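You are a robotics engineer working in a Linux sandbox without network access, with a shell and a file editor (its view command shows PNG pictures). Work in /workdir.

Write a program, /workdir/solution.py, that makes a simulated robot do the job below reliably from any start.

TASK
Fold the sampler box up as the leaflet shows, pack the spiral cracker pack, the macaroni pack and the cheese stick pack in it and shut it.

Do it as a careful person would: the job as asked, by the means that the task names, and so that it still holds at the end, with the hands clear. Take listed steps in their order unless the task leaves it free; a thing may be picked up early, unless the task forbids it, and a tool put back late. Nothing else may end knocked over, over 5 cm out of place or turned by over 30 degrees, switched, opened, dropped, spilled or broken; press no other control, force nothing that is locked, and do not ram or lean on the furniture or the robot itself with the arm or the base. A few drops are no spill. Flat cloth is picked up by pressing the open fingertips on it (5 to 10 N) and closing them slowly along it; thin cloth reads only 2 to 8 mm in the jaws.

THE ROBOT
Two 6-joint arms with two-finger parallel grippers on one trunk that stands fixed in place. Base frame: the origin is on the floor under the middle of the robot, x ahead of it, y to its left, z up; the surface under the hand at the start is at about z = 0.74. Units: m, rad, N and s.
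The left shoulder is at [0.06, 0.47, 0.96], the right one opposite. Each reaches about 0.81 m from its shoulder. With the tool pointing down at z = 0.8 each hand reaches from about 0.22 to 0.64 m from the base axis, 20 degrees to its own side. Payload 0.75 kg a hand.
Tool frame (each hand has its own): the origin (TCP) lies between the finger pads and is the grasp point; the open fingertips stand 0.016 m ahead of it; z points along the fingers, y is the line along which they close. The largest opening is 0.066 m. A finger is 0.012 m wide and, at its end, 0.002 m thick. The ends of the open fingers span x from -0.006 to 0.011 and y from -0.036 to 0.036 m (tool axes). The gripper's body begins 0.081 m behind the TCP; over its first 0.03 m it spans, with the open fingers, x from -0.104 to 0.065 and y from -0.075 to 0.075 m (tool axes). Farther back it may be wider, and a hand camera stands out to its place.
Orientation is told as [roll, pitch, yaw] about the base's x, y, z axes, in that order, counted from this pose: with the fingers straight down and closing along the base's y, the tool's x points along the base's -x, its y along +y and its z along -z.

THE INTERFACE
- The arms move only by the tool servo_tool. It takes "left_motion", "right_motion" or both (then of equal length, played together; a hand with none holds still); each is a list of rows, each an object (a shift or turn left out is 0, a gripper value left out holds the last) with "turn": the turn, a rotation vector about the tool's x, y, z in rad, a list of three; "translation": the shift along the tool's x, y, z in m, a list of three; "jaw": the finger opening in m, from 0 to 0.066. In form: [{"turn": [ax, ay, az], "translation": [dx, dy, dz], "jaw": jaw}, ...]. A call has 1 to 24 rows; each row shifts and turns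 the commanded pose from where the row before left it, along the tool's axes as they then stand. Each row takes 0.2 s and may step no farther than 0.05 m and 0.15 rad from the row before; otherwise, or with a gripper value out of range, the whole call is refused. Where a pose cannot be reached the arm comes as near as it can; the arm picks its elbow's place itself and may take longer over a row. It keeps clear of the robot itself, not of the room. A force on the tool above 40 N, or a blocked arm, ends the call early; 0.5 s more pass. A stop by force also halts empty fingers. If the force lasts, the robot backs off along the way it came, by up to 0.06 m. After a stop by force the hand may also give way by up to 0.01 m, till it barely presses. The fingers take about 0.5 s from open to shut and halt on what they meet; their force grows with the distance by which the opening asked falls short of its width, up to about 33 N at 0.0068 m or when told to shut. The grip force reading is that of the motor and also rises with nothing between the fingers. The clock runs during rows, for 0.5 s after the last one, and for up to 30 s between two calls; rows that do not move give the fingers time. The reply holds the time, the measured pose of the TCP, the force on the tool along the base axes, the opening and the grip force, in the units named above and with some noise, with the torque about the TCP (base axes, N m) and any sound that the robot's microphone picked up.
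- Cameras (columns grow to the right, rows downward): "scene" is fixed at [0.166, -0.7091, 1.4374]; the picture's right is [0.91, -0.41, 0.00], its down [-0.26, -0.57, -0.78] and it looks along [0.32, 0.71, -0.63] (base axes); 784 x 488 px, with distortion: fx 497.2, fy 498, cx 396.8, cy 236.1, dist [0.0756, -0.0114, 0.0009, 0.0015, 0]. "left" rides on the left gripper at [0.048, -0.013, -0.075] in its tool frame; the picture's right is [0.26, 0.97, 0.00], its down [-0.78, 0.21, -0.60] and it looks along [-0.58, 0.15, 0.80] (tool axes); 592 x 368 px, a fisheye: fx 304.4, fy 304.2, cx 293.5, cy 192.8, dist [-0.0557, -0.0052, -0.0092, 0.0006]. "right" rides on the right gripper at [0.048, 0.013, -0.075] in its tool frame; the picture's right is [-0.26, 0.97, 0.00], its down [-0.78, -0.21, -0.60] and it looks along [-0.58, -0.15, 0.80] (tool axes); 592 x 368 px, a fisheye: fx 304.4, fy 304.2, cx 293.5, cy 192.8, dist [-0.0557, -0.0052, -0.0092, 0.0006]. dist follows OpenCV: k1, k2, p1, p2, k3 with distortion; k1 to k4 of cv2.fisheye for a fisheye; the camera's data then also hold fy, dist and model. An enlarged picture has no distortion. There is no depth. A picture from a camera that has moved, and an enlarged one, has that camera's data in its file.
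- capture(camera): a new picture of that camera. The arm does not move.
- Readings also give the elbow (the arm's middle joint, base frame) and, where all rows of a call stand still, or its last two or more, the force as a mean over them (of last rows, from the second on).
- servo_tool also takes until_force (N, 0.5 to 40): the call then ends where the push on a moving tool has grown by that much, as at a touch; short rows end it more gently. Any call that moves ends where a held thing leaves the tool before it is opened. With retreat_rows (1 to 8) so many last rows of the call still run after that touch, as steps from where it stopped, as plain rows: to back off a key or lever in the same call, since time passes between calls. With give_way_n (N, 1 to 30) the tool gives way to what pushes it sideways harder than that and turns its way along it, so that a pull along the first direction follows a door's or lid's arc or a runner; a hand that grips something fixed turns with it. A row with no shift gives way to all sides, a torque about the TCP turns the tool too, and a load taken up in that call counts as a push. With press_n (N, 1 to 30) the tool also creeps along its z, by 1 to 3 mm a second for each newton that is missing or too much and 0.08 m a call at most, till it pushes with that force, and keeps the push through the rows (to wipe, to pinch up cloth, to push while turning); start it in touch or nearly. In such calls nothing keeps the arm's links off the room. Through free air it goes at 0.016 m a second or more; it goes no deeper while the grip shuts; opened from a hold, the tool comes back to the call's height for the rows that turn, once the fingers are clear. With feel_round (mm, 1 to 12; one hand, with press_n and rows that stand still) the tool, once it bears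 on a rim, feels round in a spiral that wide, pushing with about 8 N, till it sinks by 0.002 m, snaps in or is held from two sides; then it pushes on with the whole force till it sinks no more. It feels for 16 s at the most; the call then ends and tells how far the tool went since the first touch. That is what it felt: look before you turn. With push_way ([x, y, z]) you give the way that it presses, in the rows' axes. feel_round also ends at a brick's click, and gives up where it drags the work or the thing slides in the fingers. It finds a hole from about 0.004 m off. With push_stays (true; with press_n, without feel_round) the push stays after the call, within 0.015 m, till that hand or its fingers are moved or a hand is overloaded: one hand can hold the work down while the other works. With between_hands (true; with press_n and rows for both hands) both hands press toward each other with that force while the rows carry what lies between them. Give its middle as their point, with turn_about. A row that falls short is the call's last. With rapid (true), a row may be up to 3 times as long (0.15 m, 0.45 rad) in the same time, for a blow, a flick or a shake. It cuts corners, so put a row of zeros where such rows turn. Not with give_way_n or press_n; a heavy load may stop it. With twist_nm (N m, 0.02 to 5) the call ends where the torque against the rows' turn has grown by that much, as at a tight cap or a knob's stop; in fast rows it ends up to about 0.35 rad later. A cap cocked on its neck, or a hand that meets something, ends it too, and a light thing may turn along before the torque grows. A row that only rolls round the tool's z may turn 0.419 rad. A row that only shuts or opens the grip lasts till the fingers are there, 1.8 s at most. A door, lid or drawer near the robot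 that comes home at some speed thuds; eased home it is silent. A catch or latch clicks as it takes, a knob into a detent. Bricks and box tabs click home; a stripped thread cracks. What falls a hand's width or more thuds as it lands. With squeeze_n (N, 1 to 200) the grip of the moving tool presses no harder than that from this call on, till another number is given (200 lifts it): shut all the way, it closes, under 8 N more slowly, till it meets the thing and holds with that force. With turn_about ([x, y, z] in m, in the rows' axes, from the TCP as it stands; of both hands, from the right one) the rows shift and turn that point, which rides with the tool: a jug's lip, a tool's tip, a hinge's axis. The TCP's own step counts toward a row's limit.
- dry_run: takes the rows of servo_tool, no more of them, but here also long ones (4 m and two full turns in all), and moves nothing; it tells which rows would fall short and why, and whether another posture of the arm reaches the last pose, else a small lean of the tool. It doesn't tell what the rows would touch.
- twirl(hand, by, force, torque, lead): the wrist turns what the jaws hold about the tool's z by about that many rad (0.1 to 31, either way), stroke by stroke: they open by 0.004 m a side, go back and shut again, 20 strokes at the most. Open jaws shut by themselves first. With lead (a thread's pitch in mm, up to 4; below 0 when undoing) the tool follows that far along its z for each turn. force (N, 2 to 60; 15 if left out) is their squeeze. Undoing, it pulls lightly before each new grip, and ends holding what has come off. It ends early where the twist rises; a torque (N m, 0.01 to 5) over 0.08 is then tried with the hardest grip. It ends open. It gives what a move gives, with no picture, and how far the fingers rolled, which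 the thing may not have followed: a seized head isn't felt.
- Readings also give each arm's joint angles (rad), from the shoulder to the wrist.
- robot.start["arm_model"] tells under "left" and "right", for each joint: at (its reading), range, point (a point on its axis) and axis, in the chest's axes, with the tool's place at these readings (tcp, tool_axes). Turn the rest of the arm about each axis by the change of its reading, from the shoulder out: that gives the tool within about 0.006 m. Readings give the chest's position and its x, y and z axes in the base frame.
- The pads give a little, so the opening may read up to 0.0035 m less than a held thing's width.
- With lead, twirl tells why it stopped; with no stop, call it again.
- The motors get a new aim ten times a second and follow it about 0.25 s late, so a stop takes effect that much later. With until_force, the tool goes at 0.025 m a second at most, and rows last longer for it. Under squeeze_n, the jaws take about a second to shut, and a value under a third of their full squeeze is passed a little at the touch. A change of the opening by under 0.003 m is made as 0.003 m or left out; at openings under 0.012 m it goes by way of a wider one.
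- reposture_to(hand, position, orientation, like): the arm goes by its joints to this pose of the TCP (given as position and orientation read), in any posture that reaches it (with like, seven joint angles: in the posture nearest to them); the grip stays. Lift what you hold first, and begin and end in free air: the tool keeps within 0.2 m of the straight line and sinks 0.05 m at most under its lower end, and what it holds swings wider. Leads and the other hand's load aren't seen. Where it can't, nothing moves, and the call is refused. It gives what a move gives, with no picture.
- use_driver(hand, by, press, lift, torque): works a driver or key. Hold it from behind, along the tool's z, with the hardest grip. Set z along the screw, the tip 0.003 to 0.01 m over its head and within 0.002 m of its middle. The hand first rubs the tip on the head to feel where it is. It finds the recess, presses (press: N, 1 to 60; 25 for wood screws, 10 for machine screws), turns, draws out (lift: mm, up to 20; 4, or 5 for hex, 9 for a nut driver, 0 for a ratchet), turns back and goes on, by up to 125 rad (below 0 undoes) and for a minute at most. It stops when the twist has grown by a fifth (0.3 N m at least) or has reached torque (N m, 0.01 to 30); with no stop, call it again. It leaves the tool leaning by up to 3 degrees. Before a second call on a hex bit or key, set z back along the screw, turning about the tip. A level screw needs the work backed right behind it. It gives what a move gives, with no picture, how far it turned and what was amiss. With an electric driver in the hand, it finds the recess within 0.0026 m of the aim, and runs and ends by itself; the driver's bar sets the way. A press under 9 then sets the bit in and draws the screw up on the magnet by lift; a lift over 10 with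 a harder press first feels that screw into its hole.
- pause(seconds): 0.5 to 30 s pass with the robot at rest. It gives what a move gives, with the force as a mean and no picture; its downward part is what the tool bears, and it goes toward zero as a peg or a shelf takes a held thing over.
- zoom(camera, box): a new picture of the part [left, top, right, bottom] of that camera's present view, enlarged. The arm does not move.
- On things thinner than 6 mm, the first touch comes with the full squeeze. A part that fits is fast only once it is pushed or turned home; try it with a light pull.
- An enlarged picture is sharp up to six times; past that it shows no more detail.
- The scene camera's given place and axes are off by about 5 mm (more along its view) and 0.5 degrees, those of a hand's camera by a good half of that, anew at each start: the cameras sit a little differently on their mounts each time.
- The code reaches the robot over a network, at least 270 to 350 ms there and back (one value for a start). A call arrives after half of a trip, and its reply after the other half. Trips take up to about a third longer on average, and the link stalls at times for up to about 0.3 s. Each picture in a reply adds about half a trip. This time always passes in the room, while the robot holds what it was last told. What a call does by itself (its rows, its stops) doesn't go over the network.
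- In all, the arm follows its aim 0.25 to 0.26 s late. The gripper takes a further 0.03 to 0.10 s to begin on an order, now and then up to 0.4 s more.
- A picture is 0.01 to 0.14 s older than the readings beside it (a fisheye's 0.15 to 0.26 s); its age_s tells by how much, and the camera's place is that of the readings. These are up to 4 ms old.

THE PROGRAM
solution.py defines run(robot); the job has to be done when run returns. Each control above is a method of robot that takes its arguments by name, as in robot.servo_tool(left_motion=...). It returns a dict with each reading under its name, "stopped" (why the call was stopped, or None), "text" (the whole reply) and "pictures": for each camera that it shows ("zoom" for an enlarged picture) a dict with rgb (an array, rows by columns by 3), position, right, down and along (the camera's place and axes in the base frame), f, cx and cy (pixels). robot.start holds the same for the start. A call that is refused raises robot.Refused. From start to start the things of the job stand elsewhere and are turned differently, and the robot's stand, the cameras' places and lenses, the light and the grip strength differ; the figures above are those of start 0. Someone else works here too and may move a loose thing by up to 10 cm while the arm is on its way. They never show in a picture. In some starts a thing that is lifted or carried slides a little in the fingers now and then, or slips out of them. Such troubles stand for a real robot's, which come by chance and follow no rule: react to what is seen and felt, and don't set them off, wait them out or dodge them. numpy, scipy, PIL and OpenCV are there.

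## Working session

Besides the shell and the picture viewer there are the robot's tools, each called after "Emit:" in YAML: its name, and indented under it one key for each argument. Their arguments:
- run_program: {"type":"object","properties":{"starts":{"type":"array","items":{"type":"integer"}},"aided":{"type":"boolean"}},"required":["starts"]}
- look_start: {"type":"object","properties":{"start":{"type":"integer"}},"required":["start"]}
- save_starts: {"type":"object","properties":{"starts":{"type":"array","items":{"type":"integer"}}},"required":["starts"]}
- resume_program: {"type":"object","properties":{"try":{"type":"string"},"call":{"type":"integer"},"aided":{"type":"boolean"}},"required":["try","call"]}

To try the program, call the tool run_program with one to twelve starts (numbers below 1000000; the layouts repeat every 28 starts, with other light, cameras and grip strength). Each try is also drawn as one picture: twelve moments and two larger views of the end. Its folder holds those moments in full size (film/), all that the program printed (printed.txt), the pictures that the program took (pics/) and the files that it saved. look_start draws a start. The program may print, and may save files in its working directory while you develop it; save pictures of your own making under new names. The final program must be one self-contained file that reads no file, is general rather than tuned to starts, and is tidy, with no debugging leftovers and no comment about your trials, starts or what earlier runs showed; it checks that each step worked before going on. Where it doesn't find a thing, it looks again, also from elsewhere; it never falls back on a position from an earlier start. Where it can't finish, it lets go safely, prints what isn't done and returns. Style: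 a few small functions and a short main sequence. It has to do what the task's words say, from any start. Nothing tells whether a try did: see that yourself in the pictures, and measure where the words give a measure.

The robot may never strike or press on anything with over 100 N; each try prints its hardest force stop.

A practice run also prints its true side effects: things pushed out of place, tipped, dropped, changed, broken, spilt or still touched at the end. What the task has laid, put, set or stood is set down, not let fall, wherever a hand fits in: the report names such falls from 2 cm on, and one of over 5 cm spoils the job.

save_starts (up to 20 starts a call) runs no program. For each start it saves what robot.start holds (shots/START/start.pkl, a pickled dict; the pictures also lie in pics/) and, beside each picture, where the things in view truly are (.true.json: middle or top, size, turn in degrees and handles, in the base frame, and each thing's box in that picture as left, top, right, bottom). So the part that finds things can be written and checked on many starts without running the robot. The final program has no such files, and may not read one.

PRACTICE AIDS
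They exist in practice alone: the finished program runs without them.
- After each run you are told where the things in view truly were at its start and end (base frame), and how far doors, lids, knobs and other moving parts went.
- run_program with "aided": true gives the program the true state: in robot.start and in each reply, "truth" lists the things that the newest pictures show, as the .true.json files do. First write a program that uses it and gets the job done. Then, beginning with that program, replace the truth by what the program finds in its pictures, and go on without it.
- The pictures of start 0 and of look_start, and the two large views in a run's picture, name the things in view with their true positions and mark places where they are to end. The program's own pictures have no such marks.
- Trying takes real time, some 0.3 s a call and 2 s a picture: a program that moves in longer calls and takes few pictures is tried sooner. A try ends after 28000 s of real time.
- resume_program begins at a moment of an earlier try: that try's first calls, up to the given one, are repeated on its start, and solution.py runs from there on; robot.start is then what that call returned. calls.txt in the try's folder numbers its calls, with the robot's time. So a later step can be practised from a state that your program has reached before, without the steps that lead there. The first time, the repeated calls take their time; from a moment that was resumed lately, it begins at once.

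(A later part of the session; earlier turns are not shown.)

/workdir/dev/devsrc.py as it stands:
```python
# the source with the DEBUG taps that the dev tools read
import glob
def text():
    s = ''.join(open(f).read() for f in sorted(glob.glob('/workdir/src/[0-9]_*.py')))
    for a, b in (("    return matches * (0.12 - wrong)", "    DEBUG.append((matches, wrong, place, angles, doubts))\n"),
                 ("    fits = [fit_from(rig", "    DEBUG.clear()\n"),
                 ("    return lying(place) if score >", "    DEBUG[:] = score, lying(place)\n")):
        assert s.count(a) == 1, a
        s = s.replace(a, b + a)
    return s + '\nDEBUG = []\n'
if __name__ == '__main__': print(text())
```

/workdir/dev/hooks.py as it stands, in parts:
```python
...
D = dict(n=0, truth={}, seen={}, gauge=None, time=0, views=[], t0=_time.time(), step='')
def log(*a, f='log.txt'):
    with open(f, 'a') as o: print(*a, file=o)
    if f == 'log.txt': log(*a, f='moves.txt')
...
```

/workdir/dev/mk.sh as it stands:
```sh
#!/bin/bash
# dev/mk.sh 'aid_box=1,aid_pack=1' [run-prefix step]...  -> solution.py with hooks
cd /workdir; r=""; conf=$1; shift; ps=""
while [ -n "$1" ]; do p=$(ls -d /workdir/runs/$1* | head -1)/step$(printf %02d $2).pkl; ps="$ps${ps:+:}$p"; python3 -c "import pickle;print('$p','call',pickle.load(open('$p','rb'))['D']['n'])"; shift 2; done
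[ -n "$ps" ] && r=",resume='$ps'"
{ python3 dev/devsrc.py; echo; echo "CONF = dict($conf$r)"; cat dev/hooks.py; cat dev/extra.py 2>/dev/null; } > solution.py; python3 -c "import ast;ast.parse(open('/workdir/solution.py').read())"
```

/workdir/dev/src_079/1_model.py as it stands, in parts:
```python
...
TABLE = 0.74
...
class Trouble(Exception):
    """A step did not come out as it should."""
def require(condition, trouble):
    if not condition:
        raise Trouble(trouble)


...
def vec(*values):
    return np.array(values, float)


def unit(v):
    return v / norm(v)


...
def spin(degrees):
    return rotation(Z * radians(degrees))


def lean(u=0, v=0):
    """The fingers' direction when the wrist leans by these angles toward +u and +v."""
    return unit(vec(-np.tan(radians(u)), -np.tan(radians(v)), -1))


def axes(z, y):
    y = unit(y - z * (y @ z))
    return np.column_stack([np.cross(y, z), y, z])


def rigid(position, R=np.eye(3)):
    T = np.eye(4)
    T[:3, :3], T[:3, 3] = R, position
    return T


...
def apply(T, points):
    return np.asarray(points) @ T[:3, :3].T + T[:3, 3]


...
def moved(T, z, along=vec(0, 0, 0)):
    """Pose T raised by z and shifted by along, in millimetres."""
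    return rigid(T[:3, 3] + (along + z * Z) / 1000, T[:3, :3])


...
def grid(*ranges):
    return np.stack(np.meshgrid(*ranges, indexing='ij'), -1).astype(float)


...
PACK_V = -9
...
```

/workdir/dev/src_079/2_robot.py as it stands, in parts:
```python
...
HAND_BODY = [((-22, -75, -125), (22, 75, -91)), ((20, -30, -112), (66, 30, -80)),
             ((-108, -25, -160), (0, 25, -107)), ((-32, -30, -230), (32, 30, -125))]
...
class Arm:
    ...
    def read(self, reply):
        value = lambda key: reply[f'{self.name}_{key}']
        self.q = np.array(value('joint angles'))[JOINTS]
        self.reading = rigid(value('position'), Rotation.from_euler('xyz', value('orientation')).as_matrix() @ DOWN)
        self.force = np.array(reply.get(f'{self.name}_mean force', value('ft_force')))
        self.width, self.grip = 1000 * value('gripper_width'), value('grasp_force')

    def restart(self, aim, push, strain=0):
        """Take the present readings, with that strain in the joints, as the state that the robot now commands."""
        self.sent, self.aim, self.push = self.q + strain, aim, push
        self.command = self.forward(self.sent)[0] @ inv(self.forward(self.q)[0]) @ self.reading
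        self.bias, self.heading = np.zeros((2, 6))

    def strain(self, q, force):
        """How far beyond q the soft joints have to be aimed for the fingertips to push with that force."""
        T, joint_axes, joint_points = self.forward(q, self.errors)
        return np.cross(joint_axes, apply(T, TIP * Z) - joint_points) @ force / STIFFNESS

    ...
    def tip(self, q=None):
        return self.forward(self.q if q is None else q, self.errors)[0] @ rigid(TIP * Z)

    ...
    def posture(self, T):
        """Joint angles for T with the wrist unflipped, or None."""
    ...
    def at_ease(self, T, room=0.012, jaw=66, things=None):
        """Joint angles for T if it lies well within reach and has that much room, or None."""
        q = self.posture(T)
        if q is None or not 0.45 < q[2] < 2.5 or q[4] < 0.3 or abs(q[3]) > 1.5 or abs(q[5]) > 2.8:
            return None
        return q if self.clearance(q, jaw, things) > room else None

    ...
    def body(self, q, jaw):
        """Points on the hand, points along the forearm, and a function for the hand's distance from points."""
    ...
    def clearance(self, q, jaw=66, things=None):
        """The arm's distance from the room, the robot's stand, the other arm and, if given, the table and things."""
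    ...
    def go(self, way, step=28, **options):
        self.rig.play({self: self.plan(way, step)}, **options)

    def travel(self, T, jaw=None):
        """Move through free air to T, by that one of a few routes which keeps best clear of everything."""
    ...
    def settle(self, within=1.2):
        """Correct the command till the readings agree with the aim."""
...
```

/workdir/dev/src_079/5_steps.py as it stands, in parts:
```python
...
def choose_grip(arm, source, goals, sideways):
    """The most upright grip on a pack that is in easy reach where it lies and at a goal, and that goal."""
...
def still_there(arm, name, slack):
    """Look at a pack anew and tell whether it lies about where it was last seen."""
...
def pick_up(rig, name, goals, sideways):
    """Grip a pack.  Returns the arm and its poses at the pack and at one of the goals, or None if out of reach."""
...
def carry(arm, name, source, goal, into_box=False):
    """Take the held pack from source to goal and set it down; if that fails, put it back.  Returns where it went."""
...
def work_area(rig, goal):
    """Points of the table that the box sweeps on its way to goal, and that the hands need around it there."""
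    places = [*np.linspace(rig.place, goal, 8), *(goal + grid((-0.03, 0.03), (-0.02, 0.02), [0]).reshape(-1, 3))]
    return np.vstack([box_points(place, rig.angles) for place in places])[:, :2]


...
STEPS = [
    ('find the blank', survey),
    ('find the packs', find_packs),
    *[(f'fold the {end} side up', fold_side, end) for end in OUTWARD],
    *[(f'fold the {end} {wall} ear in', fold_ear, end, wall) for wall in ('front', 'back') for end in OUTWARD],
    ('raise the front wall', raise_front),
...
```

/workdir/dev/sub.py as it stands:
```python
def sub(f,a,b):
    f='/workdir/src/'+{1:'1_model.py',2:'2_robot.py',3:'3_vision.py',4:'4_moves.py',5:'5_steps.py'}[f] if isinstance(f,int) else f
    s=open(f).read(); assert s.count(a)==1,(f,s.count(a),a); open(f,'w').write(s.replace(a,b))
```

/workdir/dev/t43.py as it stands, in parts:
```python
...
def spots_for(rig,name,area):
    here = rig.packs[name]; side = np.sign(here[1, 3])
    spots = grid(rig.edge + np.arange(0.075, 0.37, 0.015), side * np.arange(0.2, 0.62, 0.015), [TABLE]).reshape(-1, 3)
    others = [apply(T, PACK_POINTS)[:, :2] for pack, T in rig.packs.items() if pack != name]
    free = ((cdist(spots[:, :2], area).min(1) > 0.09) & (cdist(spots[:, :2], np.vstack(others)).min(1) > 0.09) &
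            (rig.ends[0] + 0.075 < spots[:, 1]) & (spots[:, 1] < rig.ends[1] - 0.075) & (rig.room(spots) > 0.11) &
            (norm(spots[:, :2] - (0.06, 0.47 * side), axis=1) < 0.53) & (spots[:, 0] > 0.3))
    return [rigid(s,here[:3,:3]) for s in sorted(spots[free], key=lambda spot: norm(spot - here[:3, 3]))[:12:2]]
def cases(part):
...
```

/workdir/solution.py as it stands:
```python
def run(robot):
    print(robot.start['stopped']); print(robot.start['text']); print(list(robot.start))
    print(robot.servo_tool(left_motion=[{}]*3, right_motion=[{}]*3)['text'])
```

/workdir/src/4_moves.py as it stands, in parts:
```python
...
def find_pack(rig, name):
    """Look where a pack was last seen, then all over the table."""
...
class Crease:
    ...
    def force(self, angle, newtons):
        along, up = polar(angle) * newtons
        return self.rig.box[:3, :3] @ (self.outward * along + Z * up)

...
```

```bash
cd /workdir && for s in 222 226 231; do echo == $s; sed -n '/^9 roll/,/^10 fold/p' runs/081_start$s/moves.txt | grep -v "settle\|travel\|  fit" | sed 's/F=9[0-9] N=9[0-9]//; s/[FN][fb]=[0-9]* //g; s/<lock_front//; s/<roll_inner_wall//' | cut -c1-150 | awk 'NR>5 && NR<42'; done
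```

```text
== 222
265 roll_inner_wall:1494 l[50 74 30] e[-0 -0 -0] F[-8 7 9] w12.5 g18 | F=92 front=91 top=35 inner=131 (386,34,-0.2) 
266 roll_inner_wall:1494 l[50 75 29] e[-0 1 -1] F[-8 7 9] w12.2 g17 | F=92 front=91 top=37 inner=130 (386,34,-0.2) 
267 lift:1001<press_tabs_home r[-0 -118 93] e[-0 -2 -2] F[-1 1 -3] w44.1 g0 |  front=91 top=39 inner=129 (387,34,-0.1) 
270 press:1024<press_tabs_home r[-54 75 61] e[1 1 -3] F[1 1 1] w0.0 g11 |  front=91 top=42 inner=128 (387,33,-0.2) 
274 bear:1013<press r[-54 71 56] e[1 -3 -1] F[-1 0 10] w0.0 g10 |  front=91 top=52 inner=124 (387,32,-0.0) 
275 bear:1019<press r[-53 71 54] e[2 -3 -3] F[-1 1 18] w0.0 g11 |  front=91 top=55 inner=123 back=-1 (387,32,-0.0) 
276 press_tabs_home:1454 l[52 73 29] e[1 0 -1] F[-7 6 2] w9.3 g5 |  front=90 top=57 inner=121 (387,32,-0.0) 
277 bear:1013<press_tabs_home r[-53 70 54] e[2 -4 -3] F[-3 -8 30] w0.0 g11 |  front=90 top=66 inner=114 (387,32,-0.2) 
278 press_tabs_home:1459 l[52 74 28] e[1 0 -1] F[-6 5 1] w9.0 g5 |  front=90 top=68 inner=112 (387,32,-0.2) 
279 press_tabs_home:1459 l[51 75 21] e[0 2 -9] F[3 -3 15] w9.0 g10 |  front=90 top=70 inner=110 (388,32,0.2) 
280 press_tabs_home:1459 l[51 75 20] e[0 2 -10] F[6 -5 23] w8.4 g25 |  front=90 top=71 inner=110 (388,32,0.2) 
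281 press_tabs_home:1460 l[49 74 23] e[-2 1 -7] F[8 -6 -2] w15.4 g0 |  front=90 top=70 inner=109 (389,34,1.1) 
282 press_tabs_home:1459 l[49 76 24] e[-2 3 -6] F[3 -2 -0] w9.6 g12 |  front=90 top=70 inner=109 (389,34,0.9) 
283 press_tabs_home:1459 l[48 76 20] e[-3 3 -10] F[-1 2 18] w9.6 g12 |  front=90 top=70 inner=109 (388,34,0.7) 
284 press_tabs_home:1459 l[49 77 19] e[-2 4 -10] F[-2 2 24] w8.4 g24 |  front=90 top=70 inner=110 (388,34,0.7) 
285 press_tabs_home:1460 l[47 74 18] e[-4 1 -12] F[8 -6 -5] w15.9 g1 |  front=90 top=70 inner=108 (389,34,1.1) 
286 press_tabs_home:1459 l[48 75 19] e[-3 1 -11] F[2 -1 -1] w10.1 g4 |  front=90 top=70 inner=109 (388,33,0.4) 
287 press_tabs_home:1459 l[47 76 19] e[-4 2 -11] F[4 -3 16] w9.6 g13 |  front=90 top=70 inner=109 (388,33,0.2) 
288 press_tabs_home:1459 l[48 76 19] e[-3 3 -11] F[2 -2 22] w8.4 g24 |  front=90 top=70 inner=110 (388,33,0.2) 
289 press_tabs_home:1460 l[50 72 25] e[-1 -2 -5] F[5 -3 -5] w15.7 g1 |  front=90 top=70 inner=108 (387,33,-0.2) 
290 press_tabs_home:1459 l[50 73 25] e[-1 -1 -5] F[2 -0 -2] w9.9 g4 |  front=90 top=70 inner=109 (386,32,-1.1) 
291 press_tabs_home:1459 l[50 72 22] e[-1 -1 -7] F[4 -3 15] w9.6 g9 |  front=90 top=70 inner=109 (386,32,-1.1) 
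292 press_tabs_home:1459 l[49 73 21] e[-2 0 -8] F[2 -1 22] w8.4 g25 |  front=90 top=70 inner=110 (386,32,-1.1) 
293 press_tabs_home:1460 l[48 72 23] e[-3 -2 -7] F[8 -7 -3] w15.4 g0 |  front=90 top=70 inner=109 (387,33,-0.4) 
294 press_tabs_home:1459 l[48 73 24] e[-3 -0 -5] F[5 -4 -1] w9.9 g2 |  front=90 top=70 inner=109 (387,32,-0.5) 
295 press_tabs_home:1459 l[47 74 18] e[-4 1 -12] F[-0 -1 15] w9.6 g9 |  front=90 top=70 inner=109 (387,33,-0.4) 
296 press_tabs_home:1459 l[48 74 18] e[-3 1 -12] F[1 -1 21] w8.4 g25 |  front=90 top=70 inner=110 (387,33,-0.4) 
297 press_tabs_home:1460 l[48 72 20] e[-3 -1 -9] F[8 -6 -4] w15.7 g0 |  front=90 top=70 inner=109 (387,34,-0.0) 
298 press_tabs_home:1459 l[48 74 22] e[-3 1 -8] F[4 -4 -1] w9.9 g3 |  front=90 top=69 inner=109 (387,33,-0.5) 
299 press_tabs_home:1459 l[48 74 16] e[-3 1 -14] F[-1 1 15] w9.6 g9 |  front=90 top=70 inner=109 (387,33,-0.5) 
300 press_tabs_home:1459 l[48 75 14] e[-4 1 -16] F[4 -4 19] w8.4 g25 |  front=90 top=71 inner=110 (387,33,-0.5) 
301 press_tabs_home:1460 l[48 72 19] e[-3 -2 -10] F[8 -6 -4] w15.4 g1 |  front=90 top=71 inner=107 (386,33,-0.9) 
302 press_tabs_home:1463 r[-84 37 140] e[2 -1 7] F[4 7 -1] w0.0 g11 |  front=89 top=59 inner=110 (387,32,-0.5) 
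303 roll_inner_wall:1502 l[48 85 87] e[-1 -0 -6] F[6 -6 -2] w65.8 g0 |  front=52 top=40 inner=76 (386,27,-1.2) 
  TROUBLE 303 the tabs do not click home press_tabs_home:1464:1498:1513 |  front=52 top=40 inner=76
304 withdraw:1655<<module> l[48 84 85] e[0 -0 -2] F[-6 6 1] w65.8 g0 |  front=52 top=40 inner=76 (386,27,-1.2) 
== 226
287 press:1024<press_tabs_home r[-57 74 65] e[-2 -0 1] F[0 1 1] w0.0 g26 |  front=91 top=58 inner=122 back=-1 (389,33,-0.8) 
289 bear:1013<press r[-55 73 56] e[-0 -1 -1] F[-3 -3 17] w0.0 g25 |  front=90 top=59 inner=121 back=-1 (389,33,-1.0) 
290 press_tabs_home:1454 l[51 75 26] e[1 -0 0] F[-6 6 3] w8.7 g7 |  front=90 top=60 inner=120 back=-1 (389,33,-1.0) 
291 bear:1013<press_tabs_home r[-54 74 56] e[1 0 -1] F[-6 -11 34] w0.0 g26 |  front=90 top=69 inner=111 back=-2 (389,33,-1.0) 
292 press_tabs_home:1459 l[51 75 25] e[1 -0 -0] F[-3 2 2] w9.1 g4 |  front=90 top=70 inner=110 back=-2 (389,33,-1.2) 
293 press_tabs_home:1459 l[50 76 15] e[0 1 -10] F[5 -6 13] w9.0 g9 |  front=90 top=71 inner=109 back=-1 (389,34,-1.2) 
294 press_tabs_home:1459 l[50 77 15] e[-0 1 -11] F[1 -2 19] w8.3 g34 |  front=90 top=71 inner=109 back=-1 (389,34,-0.9) 
295 press_tabs_home:1460 l[53 76 21] e[3 1 -4] F[6 -5 -4] w15.3 g0 |  front=90 top=70 inner=108 back=-1 (390,35,-0.1) 
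296 press_tabs_home:1459 l[52 77 21] e[2 2 -4] F[6 -4 -1] w10.1 g3 |  front=90 top=70 inner=109 back=-1 (390,35,-0.5) 
297 press_tabs_home:1459 l[53 78 21] e[3 3 -5] F[-1 2 19] w9.2 g17 |  front=90 top=70 inner=109 (390,35,-0.5) 
298 press_tabs_home:1459 l[52 79 20] e[2 3 -5] F[-1 2 25] w8.3 g32 |  front=90 top=70 inner=110 (390,35,-0.7) 
  STOP 299 press_tabs_home:1460 stopped in row 2 (right hand): the force on the tool passed its limit at 40 N (the readings are from after the stop); 
299 press_tabs_home:1460 l[46 81 5] e[0 0 0] F[3 -2 -0] w15.5 g1 |  front=90 top=64 inner=109 (392,41,0.9) 
300 roll_inner_wall:1502 l[48 96 80] e[2 -0 5] F[7 -7 -2] w65.7 g0 |  front=63 top=40 inner=76 (389,47,-0.1) 
  TROUBLE 300 stopped in row 2 (right hand): the force on the tool passed its limit at 40 N (the readings are from after the stop); the commanded pose
301 withdraw:1655<<module> l[50 96 86] e[2 0 6] F[3 -3 -2] w65.7 g0 |  front=63 top=40 inner=76 (389,47,-0.1) 
302 withdraw:1656<<module> l[55 95 124] e[-1 -0 5] F[-0 -1 -3] w65.7 g0 |  front=63 top=40 inner=76 (389,47,-0.1) 
304 withdraw:1655<<module> r[-53 76 58] e[-0 -0 1] F[1 1 3] w19.5 g0 |  front=63 top=42 inner=79 (385,45,0.7) 
305 withdraw:1656<<module> r[-69 59 86] e[-3 -0 -5] F[4 8 -2] w20.0 g0 |  front=52 top=40 inner=74 (383,41,1.1) 
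312 press:1024<hold r[-6 -111 9] e[-6 1 -2] F[1 1 2] w44.0 g0 |  (383,41,1.4) 
314 bear:1013<press r[1 -113 3] e[1 -1 -0] F[-2 -2 24] w44.0 g0 |  (383,41,1.4) 
317 roll_inner_wall:1489 l[48 71 42] e[3 2 2] F[-5 5 2] w37.0 g0 | F=92 front=84 top=40 inner=74 (383,41,1.4) 
318 roll_inner_wall:1491 l[51 79 27] e[6 1 7] F[-5 6 6] w8.1 g23 | F=92 front=90 top=60 inner=120 (384,41,1.2) 
319 roll_inner_wall:1494 l[50 79 27] e[-0 -0 -0] F[-6 5 4] w8.1 g22 | F=92 front=90 top=60 inner=120 (384,41,1.2) 
320 lift:1001<press_tabs_home r[4 -116 92] e[2 -4 -3] F[-1 0 -4] w44.0 g0 |  front=90 top=60 inner=119 (384,41,1.2) 
323 press:1024<press_tabs_home r[-52 75 65] e[3 1 1] F[1 0 2] w0.0 g16 |  front=90 top=60 inner=119 (384,41,1.3) 
327 bear:1013<press r[-56 73 57] e[-1 -1 0] F[-1 -2 14] w0.0 g16 |  front=90 top=60 inner=119 (384,41,1.0) 
328 press_tabs_home:1454 l[52 75 28] e[0 0 1] F[-4 3 -2] w8.3 g23 |  front=90 top=61 inner=119 (385,41,1.2) 
329 bear:1013<press_tabs_home r[-56 74 56] e[-1 -0 -1] F[-0 1 30] w0.0 g16 |  front=90 top=61 inner=119 (385,41,1.2) 
330 press_tabs_home:1459 l[52 76 27] e[1 1 0] F[-3 3 -5] w8.3 g24 |  front=90 top=61 inner=118 (385,41,1.2) 
331 press_tabs_home:1459 l[52 76 26] e[1 0 -0] F[6 -4 17] w8.3 g24 |  front=90 top=67 inner=113 (385,41,1.2) 
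332 press_tabs_home:1459 l[51 76 25] e[0 1 -1] F[2 -1 24] w8.4 g24 |  front=90 top=70 inner=110 (385,41,1.4) 
333 press_tabs_home:1460 l[51 75 24] e[-0 -1 -3] F[1 -1 -4] w15.5 g0 |  front=90 top=71 inner=108 (386,42,1.8) 
334 press_tabs_home:1459 l[52 76 25] e[1 0 -2] F[1 -1 -1] w8.8 g13 |  front=90 top=80 inner=101 (385,41,1.2) : click, click stops so far: 1
335 press_tabs_home:1459 l[52 76 23] e[1 1 -4] F[3 -4 16] w8.8 g13 |  front=90 top=93 inner=88 (385,41,1.2) 
336 press_tabs_home:1459 l[52 76 21] e[1 1 -6] F[3 -4 20] w8.4 g32 |  front=90 top=94 inner=87 (385,41,1.2) 
== 231
310 roll_inner_wall:1494 l[50 76 28] e[-0 1 -1] F[-10 7 8] w9.0 g28 | F=92 front=91 top=51 inner=125 (388,33,0.5) 
311 lift:1001<press_tabs_home r[0 -114 92] e[0 -1 -3] F[-0 -0 -3] w42.8 g0 |  front=91 top=56 inner=123 (389,33,0.2) 
314 press:1024<press_tabs_home r[-56 73 64] e[-1 -1 -0] F[1 2 1] w0.0 g0 |  front=91 top=58 inner=121 (389,32,0.2) 
315 bear:1013<press r[-56 73 57] e[-1 -1 -0] F[-4 -9 18] w0.0 g0 |  front=90 top=59 inner=121 (389,32,0.1) 
316 press_tabs_home:1454 l[51 77 26] e[-0 0 -1] F[-11 8 5] w8.6 g6 |  front=90 top=60 inner=119 back=-1 (389,32,-0.1) 
317 bear:1013<press_tabs_home r[-55 73 55] e[-0 -1 -2] F[-3 -6 34] w0.0 g0 |  front=90 top=68 inner=112 (389,33,-0.1) 
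318 press_tabs_home:1459 l[52 77 26] e[1 0 -1] F[-5 3 4] w9.4 g5 |  front=90 top=70 inner=109 (389,33,-0.1) 
319 press_tabs_home:1459 l[51 77 18] e[0 0 -9] F[0 -2 16] w9.0 g10 |  front=90 top=71 inner=109 (389,33,-0.1) 
320 press_tabs_home:1459 l[51 78 17] e[0 1 -9] F[1 -2 22] w8.3 g28 |  front=90 top=71 inner=109 (389,33,-0.1) 
321 press_tabs_home:1460 l[51 77 20] e[0 -0 -6] F[8 -6 -2] w15.5 g0 |  front=90 top=72 inner=107 back=-1 (390,34,0.6) 
322 press_tabs_home:1459 l[51 79 21] e[0 2 -5] F[2 -2 -0] w10.4 g2 |  front=90 top=72 inner=107 back=-1 (390,34,0.5) 
323 press_tabs_home:1459 l[52 79 19] e[1 2 -7] F[4 -4 16] w9.0 g12 |  front=90 top=94 inner=86 (390,34,0.5) : click, click
324 press_tabs_home:1459 l[51 79 17] e[0 2 -10] F[-1 -1 21] w8.6 g27 |  front=90 top=95 inner=86 (390,34,0.5) 
  STOP 325 press_tabs_home:1460 stopped in row 2 (left hand): the force on the tool passed its limit at 40 N (the readings are from after the stop); t
325 press_tabs_home:1460 l[46 82 5] e[0 0 0] F[2 -2 2] w18.0 g0 |  front=90 top=95 inner=86 (390,34,0.6) 
326 roll_inner_wall:1502 l[47 98 73] e[1 1 -2] F[7 -6 -2] w65.9 g0 |  front=90 top=94 inner=86 (383,28,-5.4) 
  TROUBLE 326 stopped in row 2 (left hand): the force on the tool passed its limit at 40 N (the readings are from after the stop); the commanded pose 
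327 withdraw:1655<<module> l[47 101 73] e[1 2 -0] F[1 -1 -1] w65.9 g0 |  front=90 top=94 inner=86 (383,28,-5.6) 
328 withdraw:1656<<module> l[56 98 111] e[1 2 -1] F[-1 -0 -3] w65.9 g0 |  front=90 top=94 inner=86 (383,28,-5.6) 
330 withdraw:1655<<module> r[-51 76 59] e[2 2 5] F[-1 -3 2] w19.8 g0 |  front=90 top=93 inner=86 (381,25,-4.6) 
331 withdraw:1656<<module> r[-68 58 83] e[-0 -1 -6] F[3 9 -3] w20.2 g0 |  front=90 top=93 inner=86 (379,22,-4.1) 
10 fold the back wall and the flap @337 t=762 real=904  front=90 top=93 inner=86 (379,22,-4.1)
```

```bash
cd /workdir && cat > dev/t44.py <<'E'
import glob,re,collections
for d in sorted(glob.glob('/workdir/runs/07[5-9]*')+glob.glob('/workdir/runs/08*')+glob.glob('/workdir/runs/09*')):
    try: L=open(d+'/moves.txt').read().split('\n')
    except: continue
    out=[];k=0;on=False;first=None
    for l in L:
        if 'press_tabs_home' not in l or 'TROUBLE' in l: continue
        if 'STOP' in l: out.append('STOP'); continue
        if 'lift:' in l or 'travel:' in l: k=-2; continue
        m=re.match(r'\d+ press_tabs_home:(\d+)\S* l\[',l)
        if m: k+=1
        if re.match(r'\d+ bear\S+press_tabs_home r',l): last=re.search(r'r\[(.*?)\].*?F\[(.*?)\]',l).groups()
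        if 'click' in l: out.append(f"{'bear' if k<0 else str(k//4)+'abcR'[k%4]}")
        if re.match(r'\d+ press_tabs_home\S* r\[',l): out.append(f'/ r{last}')
    if out: print(d[14:],' '.join(out))
E
python3 dev/t44.py
```

```text
075_start13 1a / r('-56 73 54', '-2 -3 33')
075_start14 0b / r('-54 76 58', '-1 -2 34')
075_start15 1b / r('-57 74 55', '-2 -2 34')
075_start16 1a / r('-56 74 55', '-1 -3 32')
075_start17 2a / r('-53 71 53', '-3 -7 33')
075_start18 0b / r('-56 73 55', '0 -3 32')
075_start19 1b / r('-55 75 55', '-1 -1 32')
075_start22 1a / r('-54 73 57', '2 1 32')
075_start23 / r('-59 74 57', '-2 -6 33') STOP 1b / r('-57 73 55', '-0 -1 34')
075_start26 bear / r('-55 72 53', '0 -1 32')
075_start37 2a / r('-53 73 53', '-2 -8 32')
078_start209 1a / r('-55 74 56', '-2 -1 34')
078_start210 0b / r('-53 75 55', '0 2 35')
078_start211 0b / r('-56 71 53', '-4 -7 33')
078_start212 1a / r('-53 73 55', '-0 -2 34')
078_start213 0b / r('-55 74 54', '-3 -7 31')
078_start214 0b / r('-56 73 55', '0 -2 32')
078_start215 1b / r('-53 73 56', '-2 -3 32')
078_start217 1a / r('-55 72 56', '-6 -11 33')
078_start218 1b / r('-56 73 57', '-2 -5 33')
078_start219 bear / r('-56 74 55', '-2 -3 34')
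081_start220 0b / r('-55 73 54', '-3 -7 33')
081_start221 bear / r('-56 73 51', '-2 -4 32')
081_start222 / r('-53 70 54', '-3 -8 30') 1b / r('-54 72 55', '0 -1 31')
081_start223 2a / r('-53 74 55', '-6 -12 33')
081_start224 1b / r('-55 75 55', '0 1 30')
081_start225 2a / r('-53 73 55', '-3 -6 34')
081_start226 STOP 1a / r('-56 74 56', '-0 1 30')
081_start227 4b / r('-55 75 54', '0 4 35')
081_start228 1b / r('-55 76 55', '-1 -5 32')
081_start229 0b / r('-55 74 57', '-0 -1 32')
081_start230 1b / r('-56 73 55', '0 -0 31')
081_start231 1b STOP
```

```bash
cd /workdir && python3 - <<'E'
import sys; sys.path.insert(0,'/workdir/dev')
from sub import sub
sub(2, '''            if stopped or 'short' in reply['text']:
                for arm in self.arms if stopped else rows:
                    push = np.zeros(3) if stopped else -arm.force
                    arm.restart(arm.q, push, arm.strain(arm.q, push))
                raise Trouble(stopped or 'an arm fell short of its pose')
''', '''            let_up = any(arm.force[2] < 6 < -arm.push[2] for arm in self.arms if arm not in rows)
            if stopped or let_up or 'short' in reply['text']:
                for arm in self.arms if stopped or let_up else rows:
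                    push = np.zeros(3) if stopped else -arm.force
                    arm.restart(arm.q, push, arm.strain(arm.q, push))
                raise Trouble(stopped or ('a hand has lost its hold' if let_up else 'an arm fell short of its pose'))
''')
sub(5, '''        left.go([(left.tip(), 15)] * 2 + [(grip, 15)] * 2)
''', '''        left.go([(left.tip(), jaw) for jaw in (0, 0, 15, 15)] + [(grip, 15)] * 2)
''')
sub(5, '''def set_aside(rig, name, area):
''', '''def slide_pack(rig, name):
    """Slide a pack that no grip reaches toward the middle of its hand's reach, under the shut fingertips."""
    top = apply(rig.packs[name], 0.027 * Z)
    arm = rig.left if top[1] > 0 else rig.right
    way = 70 * unit(vec(0.45, 0.45 * arm.side, top[2]) - top)
    for v, u, roll in grid((0, 20, -20, 35, -35), (0, -20, 20, -35, -48), (90, 0, 180, 270)).reshape(-1, 3):
        T = rigid(top - way / 10000, axes(lean(u, v), spin(roll) @ U))
        if all(arm.at_ease(S, 0.015, 10) is not None for S in (T, moved(T, 60), moved(T, 0, way))):
            arm.travel(moved(T, 60), 66)
            if still_there(arm, name, 0.009):
                arm.go([(moved(T, z), 0) for z in (60, 50, 30, 10)])
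                arm.settle(2)
                arm.go([T, (T, 0, 7), (moved(T, 0, way), 0, 7 * (0.5 * unit(way) - Z))], 10)
                arm.go([arm.tip(), moved(arm.tip(), 60)])
            return
    raise Trouble(f'the {name} is out of reach')


def set_aside(rig, name, area):
''')
sub(5, '''    require(held, f'there is no way to move the {name}')
    arm, source, goal = held
    carry(arm, name, source, goal)
    arm.go([(moved(goal, 3), 60), moved(goal, 85)])
    find_pack(rig, name)
''', '''    if held:
        arm, source, goal = held
        carry(arm, name, source, goal)
        arm.go([(moved(goal, 3), 60), moved(goal, 85)])
    else:
        slide_pack(rig, name)
    find_pack(rig, name)
''')
sub(5, '''        held = pick_up(rig, name, goals, [0])
        if held is None:
            set_aside(rig, name, work_area(rig, rig.place))
            held = pick_up(rig, name, goals, [0])
        require(held, f'the {name} is out of reach')
''', '''        for _ in range(4):
            held = pick_up(rig, name, goals, [0])
            if held:
                break
            set_aside(rig, name, work_area(rig, rig.place))
        require(held, f'the {name} is out of reach')
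''')
E
cat > dev/t45.py <<'E'
import sys; sys.path.insert(0,'/workdir/dev')
from t43 import *
import v as VV
def slide_pose(rig,name):
    top = apply(rig.packs[name], 0.027 * Z); arm = rig.left if top[1] > 0 else rig.right
    way = 70 * unit(vec(0.45, 0.45 * arm.side, top[2]) - top)
    for v, u, roll in grid((0, 20, -20, 35, -35), (0, -20, 20, -35, -48), (90, 0, 180, 270)).reshape(-1, 3):
        T = rigid(top - way / 10000, axes(lean(u, v), spin(roll) @ U))
        if all(arm.at_ease(S, 0.015, 10) is not None for S in (T, moved(T, 60), moved(T, 0, way))):
            hand=arm.body(arm.posture(T),0)[0]; low=apply(T,np.array(HAND_BODY).reshape(-1,3)/1000)[:,2].min()
            return (u,v,roll,'body z %.0f'%(1000*(hand[:len(HAND_BODY)*30,2].min()-TABLE)), 'open %.3f'%arm.clearance(arm.posture(moved(T,60)),66)),way
    return None,way
for lay,rig,name,T in cases(int(sys.argv[1])):
    arm=rig.left if T[1,3]>0 else rig.right; out=[]
    for k in range(4):
        T=rig.packs[name]
        if choose_grip(arm,T,[rig.box @ rigid(vec(0,PACK_V,3)/1000)],[0]): break
        if choose_grip(arm,T,spots_for(rig,name,work_area(rig,rig.place)),(0,8,-8,16,-16,24,-24)): break
        p,way=slide_pose(rig,name); out.append((np.round(T[:2,3],3),p))
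        if p is None: break
        rig.packs[name]=moved(T,0,way*.85)
    if out: print(lay,name[:6],out,flush=True)
E
(timeout 550 python3 dev/t45.py 0 > /tmp/a.txt 2>&1 & timeout 550 python3 dev/t45.py 1 > /tmp/b.txt 2>&1; wait); cat /tmp/a.txt /tmp/b.txt | sed 's/np.float64//g; s/array//g'
```

```text
0 spiral [(([0.72, 0.42]), ((-35.0), (0.0), (0.0), 'body z 59', 'open -0.006'))]
0 spiral [(([0.7 , 0.33]), ((-35.0), (0.0), (90.0), 'body z 55', 'open 0.018'))]
6 spiral [(([0.58, 0.19]), ((-35.0), (0.0), (0.0), 'body z 59', 'open 0.013'))]
14 cheese [(([ 0.62, -0.36]), ((-20.0), (0.0), (0.0), 'body z 87', 'open 0.013'))]
23 spiral [(([0.64, 0.4 ]), ((-35.0), (20.0), (0.0), 'body z 52', 'open 0.014'))]
23 spiral [(([0.65, 0.3 ]), ((-35.0), (35.0), (0.0), 'body z 34', 'open 0.007'))]
27 macaro [(([0.73, 0.16]), None)]
17 spiral [(([0.61, 0.27]), ((-20.0), (0.0), (0.0), 'body z 87', 'open 0.019'))]
17 spiral [(([0.7 , 0.33]), ((-35.0), (0.0), (0.0), 'body z 59', 'open 0.011'))]
19 spiral [(([0.6 , 0.17]), ((-20.0), (0.0), (0.0), 'body z 87', 'open 0.019'))]
24 cheese [(([ 0.24, -0.39]), ((20.0), (0.0), (90.0), 'body z 91', 'open 0.035'))]
```

```bash
cd /workdir && python3 - <<'E'
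import sys; sys.path.insert(0,'/workdir/dev')
from sub import sub
sub(5, "arm.at_ease(S, 0.015, 10) is not None for S in", "arm.at_ease(S, 0.012, 46) is not None for S in")
sub(5, "arm.travel(moved(T, 60), 66)\n            if still_there", "arm.travel(moved(T, 60), 46)\n            if still_there")
E
sed -i 's/0.015, 10) is not None/0.012, 46) is not None/' dev/t45.py
(timeout 550 python3 dev/t45.py 0 > /tmp/a.txt 2>&1 & timeout 550 python3 dev/t45.py 1 > /tmp/b.txt 2>&1; wait); cat /tmp/a.txt /tmp/b.txt | sed 's/np.float64//g; s/array//g'
cat > dev/extra.py <<'E'
put_in_ = STEPS[15][1]
def _put(rig, name, slot):
    if not D.get('slid'):
        D['slid'] = 1
        for k in range(2):
            find_pack(rig, name); log('SLIDE from', np.round(rig.packs[name][:2, 3], 3), D['truth'][name]['yaw'])
            slide_pack(rig, name); find_pack(rig, name); log('SLIDE to', np.round(rig.packs[name][:2, 3], 3), D['truth'][name]['yaw'], D['truth'][name].get('tilt'))
    return put_in_(rig, name, slot)
STEPS[15] = (STEPS[15][0], _put, *STEPS[15][2:])
E
dev/mk.sh 'aid_box=0,aid_pack=0' 081_start223 14
```

```text
0 spiral [(([0.72, 0.42]), ((-48.0), (-35.0), (90.0), 'body z 18', 'open 0.009'))]
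0 spiral [(([0.7 , 0.33]), ((-35.0), (0.0), (90.0), 'body z 55', 'open 0.018'))]
6 spiral [(([0.58, 0.19]), ((-35.0), (0.0), (0.0), 'body z 59', 'open 0.013'))]
14 cheese [(([ 0.62, -0.36]), ((0.0), (0.0), (180.0), 'body z 107', 'open 0.012'))]
23 spiral [(([0.64, 0.4 ]), ((-35.0), (20.0), (90.0), 'body z 45', 'open 0.014'))]
23 spiral [(([0.65, 0.3 ]), ((-35.0), (35.0), (0.0), 'body z 34', 'open 0.007'))]
27 macaro [(([0.73, 0.16]), None)]
17 spiral [(([0.61, 0.27]), ((-20.0), (0.0), (0.0), 'body z 87', 'open 0.019'))]
17 spiral [(([0.7 , 0.33]), ((-35.0), (0.0), (0.0), 'body z 59', 'open 0.011'))]
19 spiral [(([0.6 , 0.17]), ((-20.0), (0.0), (0.0), 'body z 87', 'open 0.019'))]
24 cheese [(([ 0.24, -0.39]), ((20.0), (0.0), (90.0), 'body z 91', 'open 0.035'))]
/workdir/runs/081_start223/step14.pkl call 560
```

Emit:
resume_program:
  try: "runs/081_start223"
  call: 560
  aided: true

```text
start 223: the program ran to its end; ended at 1575 s after 126 calls; force stops 0; side effects: none; picture: runs/083_start223/film.png
truly, at the start (base frame, m): sampler box middle [0.477, -0.015, 0.741], turned -178.0 degrees; spiral cracker pack middle [0.449, 0.251, 0.754], turned 140.0 degrees; sampler box inside top [0.477, -0.016, 0.743], turned -178.0 degrees; macaroni pack middle [0.691, 0.204, 0.754], turned 102.0 degrees; cheese stick pack middle [0.573, -0.386, 0.754], turned -72.0 degrees; sampler box right front ear middle [0.361, 0.089, 0.741], turned to -0.0 degrees (shut 90.0, open 0.0); sampler box right back ear middle [0.368, -0.125, 0.741], turned to 0.0 degrees (shut 90.0, open 0.0); sampler box right side middle [0.365, -0.018, 0.741], turned to -0.0 degrees (shut 90.0, open 0.0); sampler box wall top middle [0.472, 0.121, 0.741], turned to -0.0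 degrees (shut 90.0, open 0.0); sampler box front wall middle [0.473, 0.093, 0.741], turned to -0.0 degrees (shut 90.0, open 0.0); sampler box inner wall middle [0.471, 0.15, 0.741], turned to -0.0 degrees (shut 90.0, open 0.0); sampler box right lid wing middle [0.382, -0.231, 0.741], turned to 0.0 degrees (shut 90.0, open 0.0); sampler box back wall middle [0.48, -0.122, 0.741], turned to -0.0 degrees (shut 90.0, open 0.0); sampler box lid middle [0.484, -0.224, 0.741], turned to 0.0 degrees (shut 90.0, open 0.0); sampler box left front ear middle [0.585, 0.097, 0.741], turned to -0.0 degrees (shut 90.0, open 0.0); sampler box left back ear middle [0.592, -0.118, 0.741], turned to 0.0 degrees (shut 90.0, open 0.0)
truly, at the end (base frame, m): sampler box middle [0.433, 0.023, 0.741], turned 179.0 degrees; sampler box inside top [0.433, 0.021, 0.743], turned 179.0 degrees; sampler box wall top middle [0.435, 0.101, 0.792], turned to 92.8 degrees (shut 90.0, open 0.0); sampler box front wall middle [0.435, 0.105, 0.767], turned to 89.5 degrees (shut 90.0, open 0.0); sampler box lid flap middle [0.435, 0.093, 0.773], turned to 87.7 degrees (shut 90.0, open 0.0); sampler box inner wall middle [0.435, 0.098, 0.767], turned to 86.4 degrees (shut 90.0, open 0.0)
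truly, parts that move: sampler box right front ear turns from 90 (shut) to 0 (open) degrees: -0 at the start, -77.3 to 156.8 on the way, 89.6 at the end; sampler box right back ear turns from 90 (shut) to 0 (open) degrees: 0 at the start, -77.3 to 156.1 on the way, 89.5 at the end; sampler box right side turns from 90 (shut) to 0 (open) degrees: -0 at the start, -0 to 160.5 on the way, 91.4 at the end; sampler box wall top turns from 90 (shut) to 0 (open) degrees: -0 at the start, -0.8 to 94.9 on the way, 92.8 at the end; sampler box front wall turns from 90 (shut) to 0 (open) degrees: -0 at the start, -5.5 to 90.7 on the way, 89.5 at the end; sampler box inner wall turns from 90 (shut) to 0 (open) degrees: -0 at the start, -0 to 133.5 on the way, 86.4 at the end; sampler box right lid wing turns from 90 (shut) to 0 (open) degrees: 0 at the start, 0 to 172 on the way, 96.6 at the end; sampler box back wall turns from 90 (shut) to 0 (open) degrees: -0 at the start, -5.6 to 90.6 on the way, 87.5 at the end
done
```

```bash
cd /workdir; grep -n "slide\|SLIDE\|TROUBLE\|MOVED\|  pack" runs/083_start223/moves.txt | sed 's/| .*//' | cut -c1-150 | head -70
```

```text
4:  pack 562 macaro find_pack:983 err [-0.4 -1.7  0. ] -0.6 0.79
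6:  pack 565 macaro still_there:1228 err [0.7 0.1 0. ] 0.9 0.81
7:  MOVED 566 macaroni pack pick_up:1249<set_aside<put_in [0.691 0.204 0.754] [0.727 0.253 0.754] 2 seen at 565
13:  pack 572 spiral find_pack:983 err [-2.3 -3.6 -3. ] 0.9 0.61
15:  pack 572 macaro find_pack:983 err [ 1.2 -1.5  0. ] 0.4 0.77
16:573 travel:384<slide_pack l[300 220 87] e[-1 -2 0] F[-11 2 2] w46.2 g0 
17:  pack 574 macaro still_there:1228 err [ 0.3 -1.4  0. ] 0.4 0.81
18:575 slide_pack:1308<set_aside l[301 221 36] e[0 -0 -1] F[-8 2 2] w0.0 g6 
19:  MOVED 576 macaroni pack slide_pack:1310<set_aside<put_in [0.731 0.253 0.754] [0.678 0.289 0.754] 0 seen at 575
20:576 slide_pack:1310<set_aside l[246 255 36] e[4 -4 9] F[7 -2 10] w0.0 g6 
21:577 slide_pack:1311<set_aside l[247 255 94] e[1 -1 -2] F[2 1 -3] w0.0 g6 
23:  pack 579 spiral find_pack:983 err [-2.7 -4.8 -3. ] 2.4 0.54
25:  pack 579 macaro find_pack:983 err [-0.1 -1.3  0. ] -1.1 0.81
27:  pack 581 macaro still_there:1228 err [-0.8 -1.   0. ] 0.4 0.83
32:  pack 586 macaro still_there:1228 err [ 0.3 -1.1  0. ] -0.1 0.81
46:  pack 600 spiral find_pack:983 err [ 1.6 -1.  -3. ] -0.1 0.68
48:  pack 600 macaro find_pack:983 err [ 0.9 -0.4 -3. ] 0.9 0.78
55:  pack 604 cheese find_pack:983 err [0.3 0.9 0. ] -0.6 0.79
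56:SLIDE from [ 0.577 -0.384] -72.0
57:605 travel:384<slide_pack r[162 -414 85] e[-1 1 -2] F[-9 -2 -0] w46.0 g0 
58:  pack 606 cheese still_there:1228 err [-0.7  0.3  0. ] -0.6 0.84
59:607 slide_pack:1308<_put r[163 -413 34] e[-1 1 -3] F[0 -0 2] w0.0 g21 
60:608 settle:395<slide_pack r[163 -413 32] e[-1 1 -5] F[8 1 -4] w0.0 g20 
61:609 settle:395<slide_pack r[164 -413 38] e[-0 2 1] F[9 2 -4] w0.0 g20 
62:  MOVED 610 cheese stick pack slide_pack:1310<_put<<module> [ 0.573 -0.386  0.754] [ 0.511 -0.417  0.754] 0 seen at 609
63:610 slide_pack:1310<_put r[101 -448 27] e[-1 1 0] F[7 2 6] w0.0 g20 
64:611 slide_pack:1311<_put r[101 -446 88] e[-0 2 1] F[0 -0 -4] w0.0 g20 
68:  pack 613 cheese find_pack:983 err [-1.1  1.1  0. ] 0.4 0.86
69:SLIDE to [ 0.514 -0.415] -72.0 0
73:  pack 615 cheese find_pack:983 err [-0.2  0.5  0. ] -1.1 0.85
74:SLIDE from [ 0.515 -0.416] -72.0
75:616 travel:384<slide_pack r[104 -449 90] e[1 -1 3] F[-6 -1 1] w46.0 g0 
76:  pack 617 cheese still_there:1228 err [ 0.1 -0.7  0. ] -1.1 0.88
77:618 slide_pack:1308<_put r[103 -447 40] e[1 1 3] F[2 -1 2] w0.0 g22 
78:619 settle:395<slide_pack r[100 -448 35] e[-3 -0 -2] F[-6 -1 2] w0.0 g22 
79:620 settle:395<slide_pack r[104 -447 37] e[2 1 -0] F[-3 0 -1] w0.0 g22 
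80:  MOVED 621 cheese stick pack slide_pack:1310<_put<<module> [ 0.511 -0.417  0.754] [ 0.448 -0.449  0.754] 0 seen at 620
81:621 slide_pack:1310<_put r[42 -482 27] e[1 1 0] F[7 2 5] w0.0 g22 
82:622 slide_pack:1311<_put r[44 -479 88] e[2 3 1] F[-1 1 -4] w0.0 g22 
86:  pack 624 cheese find_pack:983 err [-0.2  0.1  0. ] -1.1 0.85
87:SLIDE to [ 0.452 -0.448] -72.0 0
91:  pack 626 cheese find_pack:983 err [-1.1  0.6  0. ] 0.4 0.85
93:  pack 628 cheese still_there:1228 err [-0.2  0.1  0. ] -1.1 0.88
95:  pack 630 cheese still_there:1228 err [-0.  -0.6  0. ] -0.6 0.89
112:  pack 647 spiral find_pack:983 err [ 0.1 -1.  -3. ] -2.1 0.67
114:  pack 647 macaro find_pack:983 err [ 2.4 -0.3 -3. ] 1.9 0.74
116:  pack 647 cheese find_pack:983 err [ 1.1 -0.9 -3. ] -1.1 0.86
145:  MOVED 674 macaroni pack tuck_flap:1647<shut_lid<traced [0.388 0.034 0.757] [0.384 0.018 0.757] 2 seen at 673
```

```bash
cd /workdir && ls && ls dev | head -100 && cat dev/mk.sh dev/final.sh && wc -l src/*.py
```

```text
dev
pics
runs
shots
solution.py
src
start0
L.py
b.sh
col.py
core.py
devsrc.py
e1.py
e2.py
e3.py
ends.py
extra.py
extra_slip.py
fa.sh
fake.py
fake2.py
final.sh
g.sh
hooks.py
l.sh
lib0.py
lib1.py
m.py
m.sh
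mk.sh
reach.py
rect.py
smoke.py
solution_077.py
src_062
src_064
src_073
src_076
src_079
steps.py
steps_054.py
sub.py
t1.py
t10.py
t11.py
t12.py
t13.py
t14.py
t15.py
t16.py
t17.py
t18.py
t19.py
t2.py
t20.py
t21.py
t22.py
t23.py
t24.py
t25.py
t26.py
t27.py
t28.py
t29.py
t3.py
t30.py
t31.py
t32.py
t33.py
t34.py
t35.py
t36.py
t37.py
t38.py
t39.py
t4.py
t40.py
t41.py
t42.py
t43.py
t44.py
t45.py
t5.py
t6.py
t7.py
t8.py
t9.py
v.py
#!/bin/bash
# dev/mk.sh 'aid_box=1,aid_pack=1' [run-prefix step]...  -> solution.py with hooks
cd /workdir; r=""; conf=$1; shift; ps=""
while [ -n "$1" ]; do p=$(ls -d /workdir/runs/$1* | head -1)/step$(printf %02d $2).pkl; ps="$ps${ps:+:}$p"; python3 -c "import pickle;print('$p','call',pickle.load(open('$p','rb'))['D']['n'])"; shift 2; done
[ -n "$ps" ] && r=",resume='$ps'"
{ python3 dev/devsrc.py; echo; echo "CONF = dict($conf$r)"; cat dev/hooks.py; cat dev/extra.py 2>/dev/null; } > solution.py; python3 -c "import ast;ast.parse(open('/workdir/solution.py').read())"
#!/bin/bash
cd /workdir; cat src/[0-9]_*.py > solution.py; python3 -c "import ast;ast.parse(open('/workdir/solution.py').read())"; awk 'length>120 {print "long: "FNR}' solution.py; grep -n "DEBUG\|open(" solution.py; wc -l solution.py; md5sum solution.py
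  195 src/1_model.py
  275 src/2_robot.py
  383 src/3_vision.py
  352 src/4_moves.py
  513 src/5_steps.py
 1718 total
```

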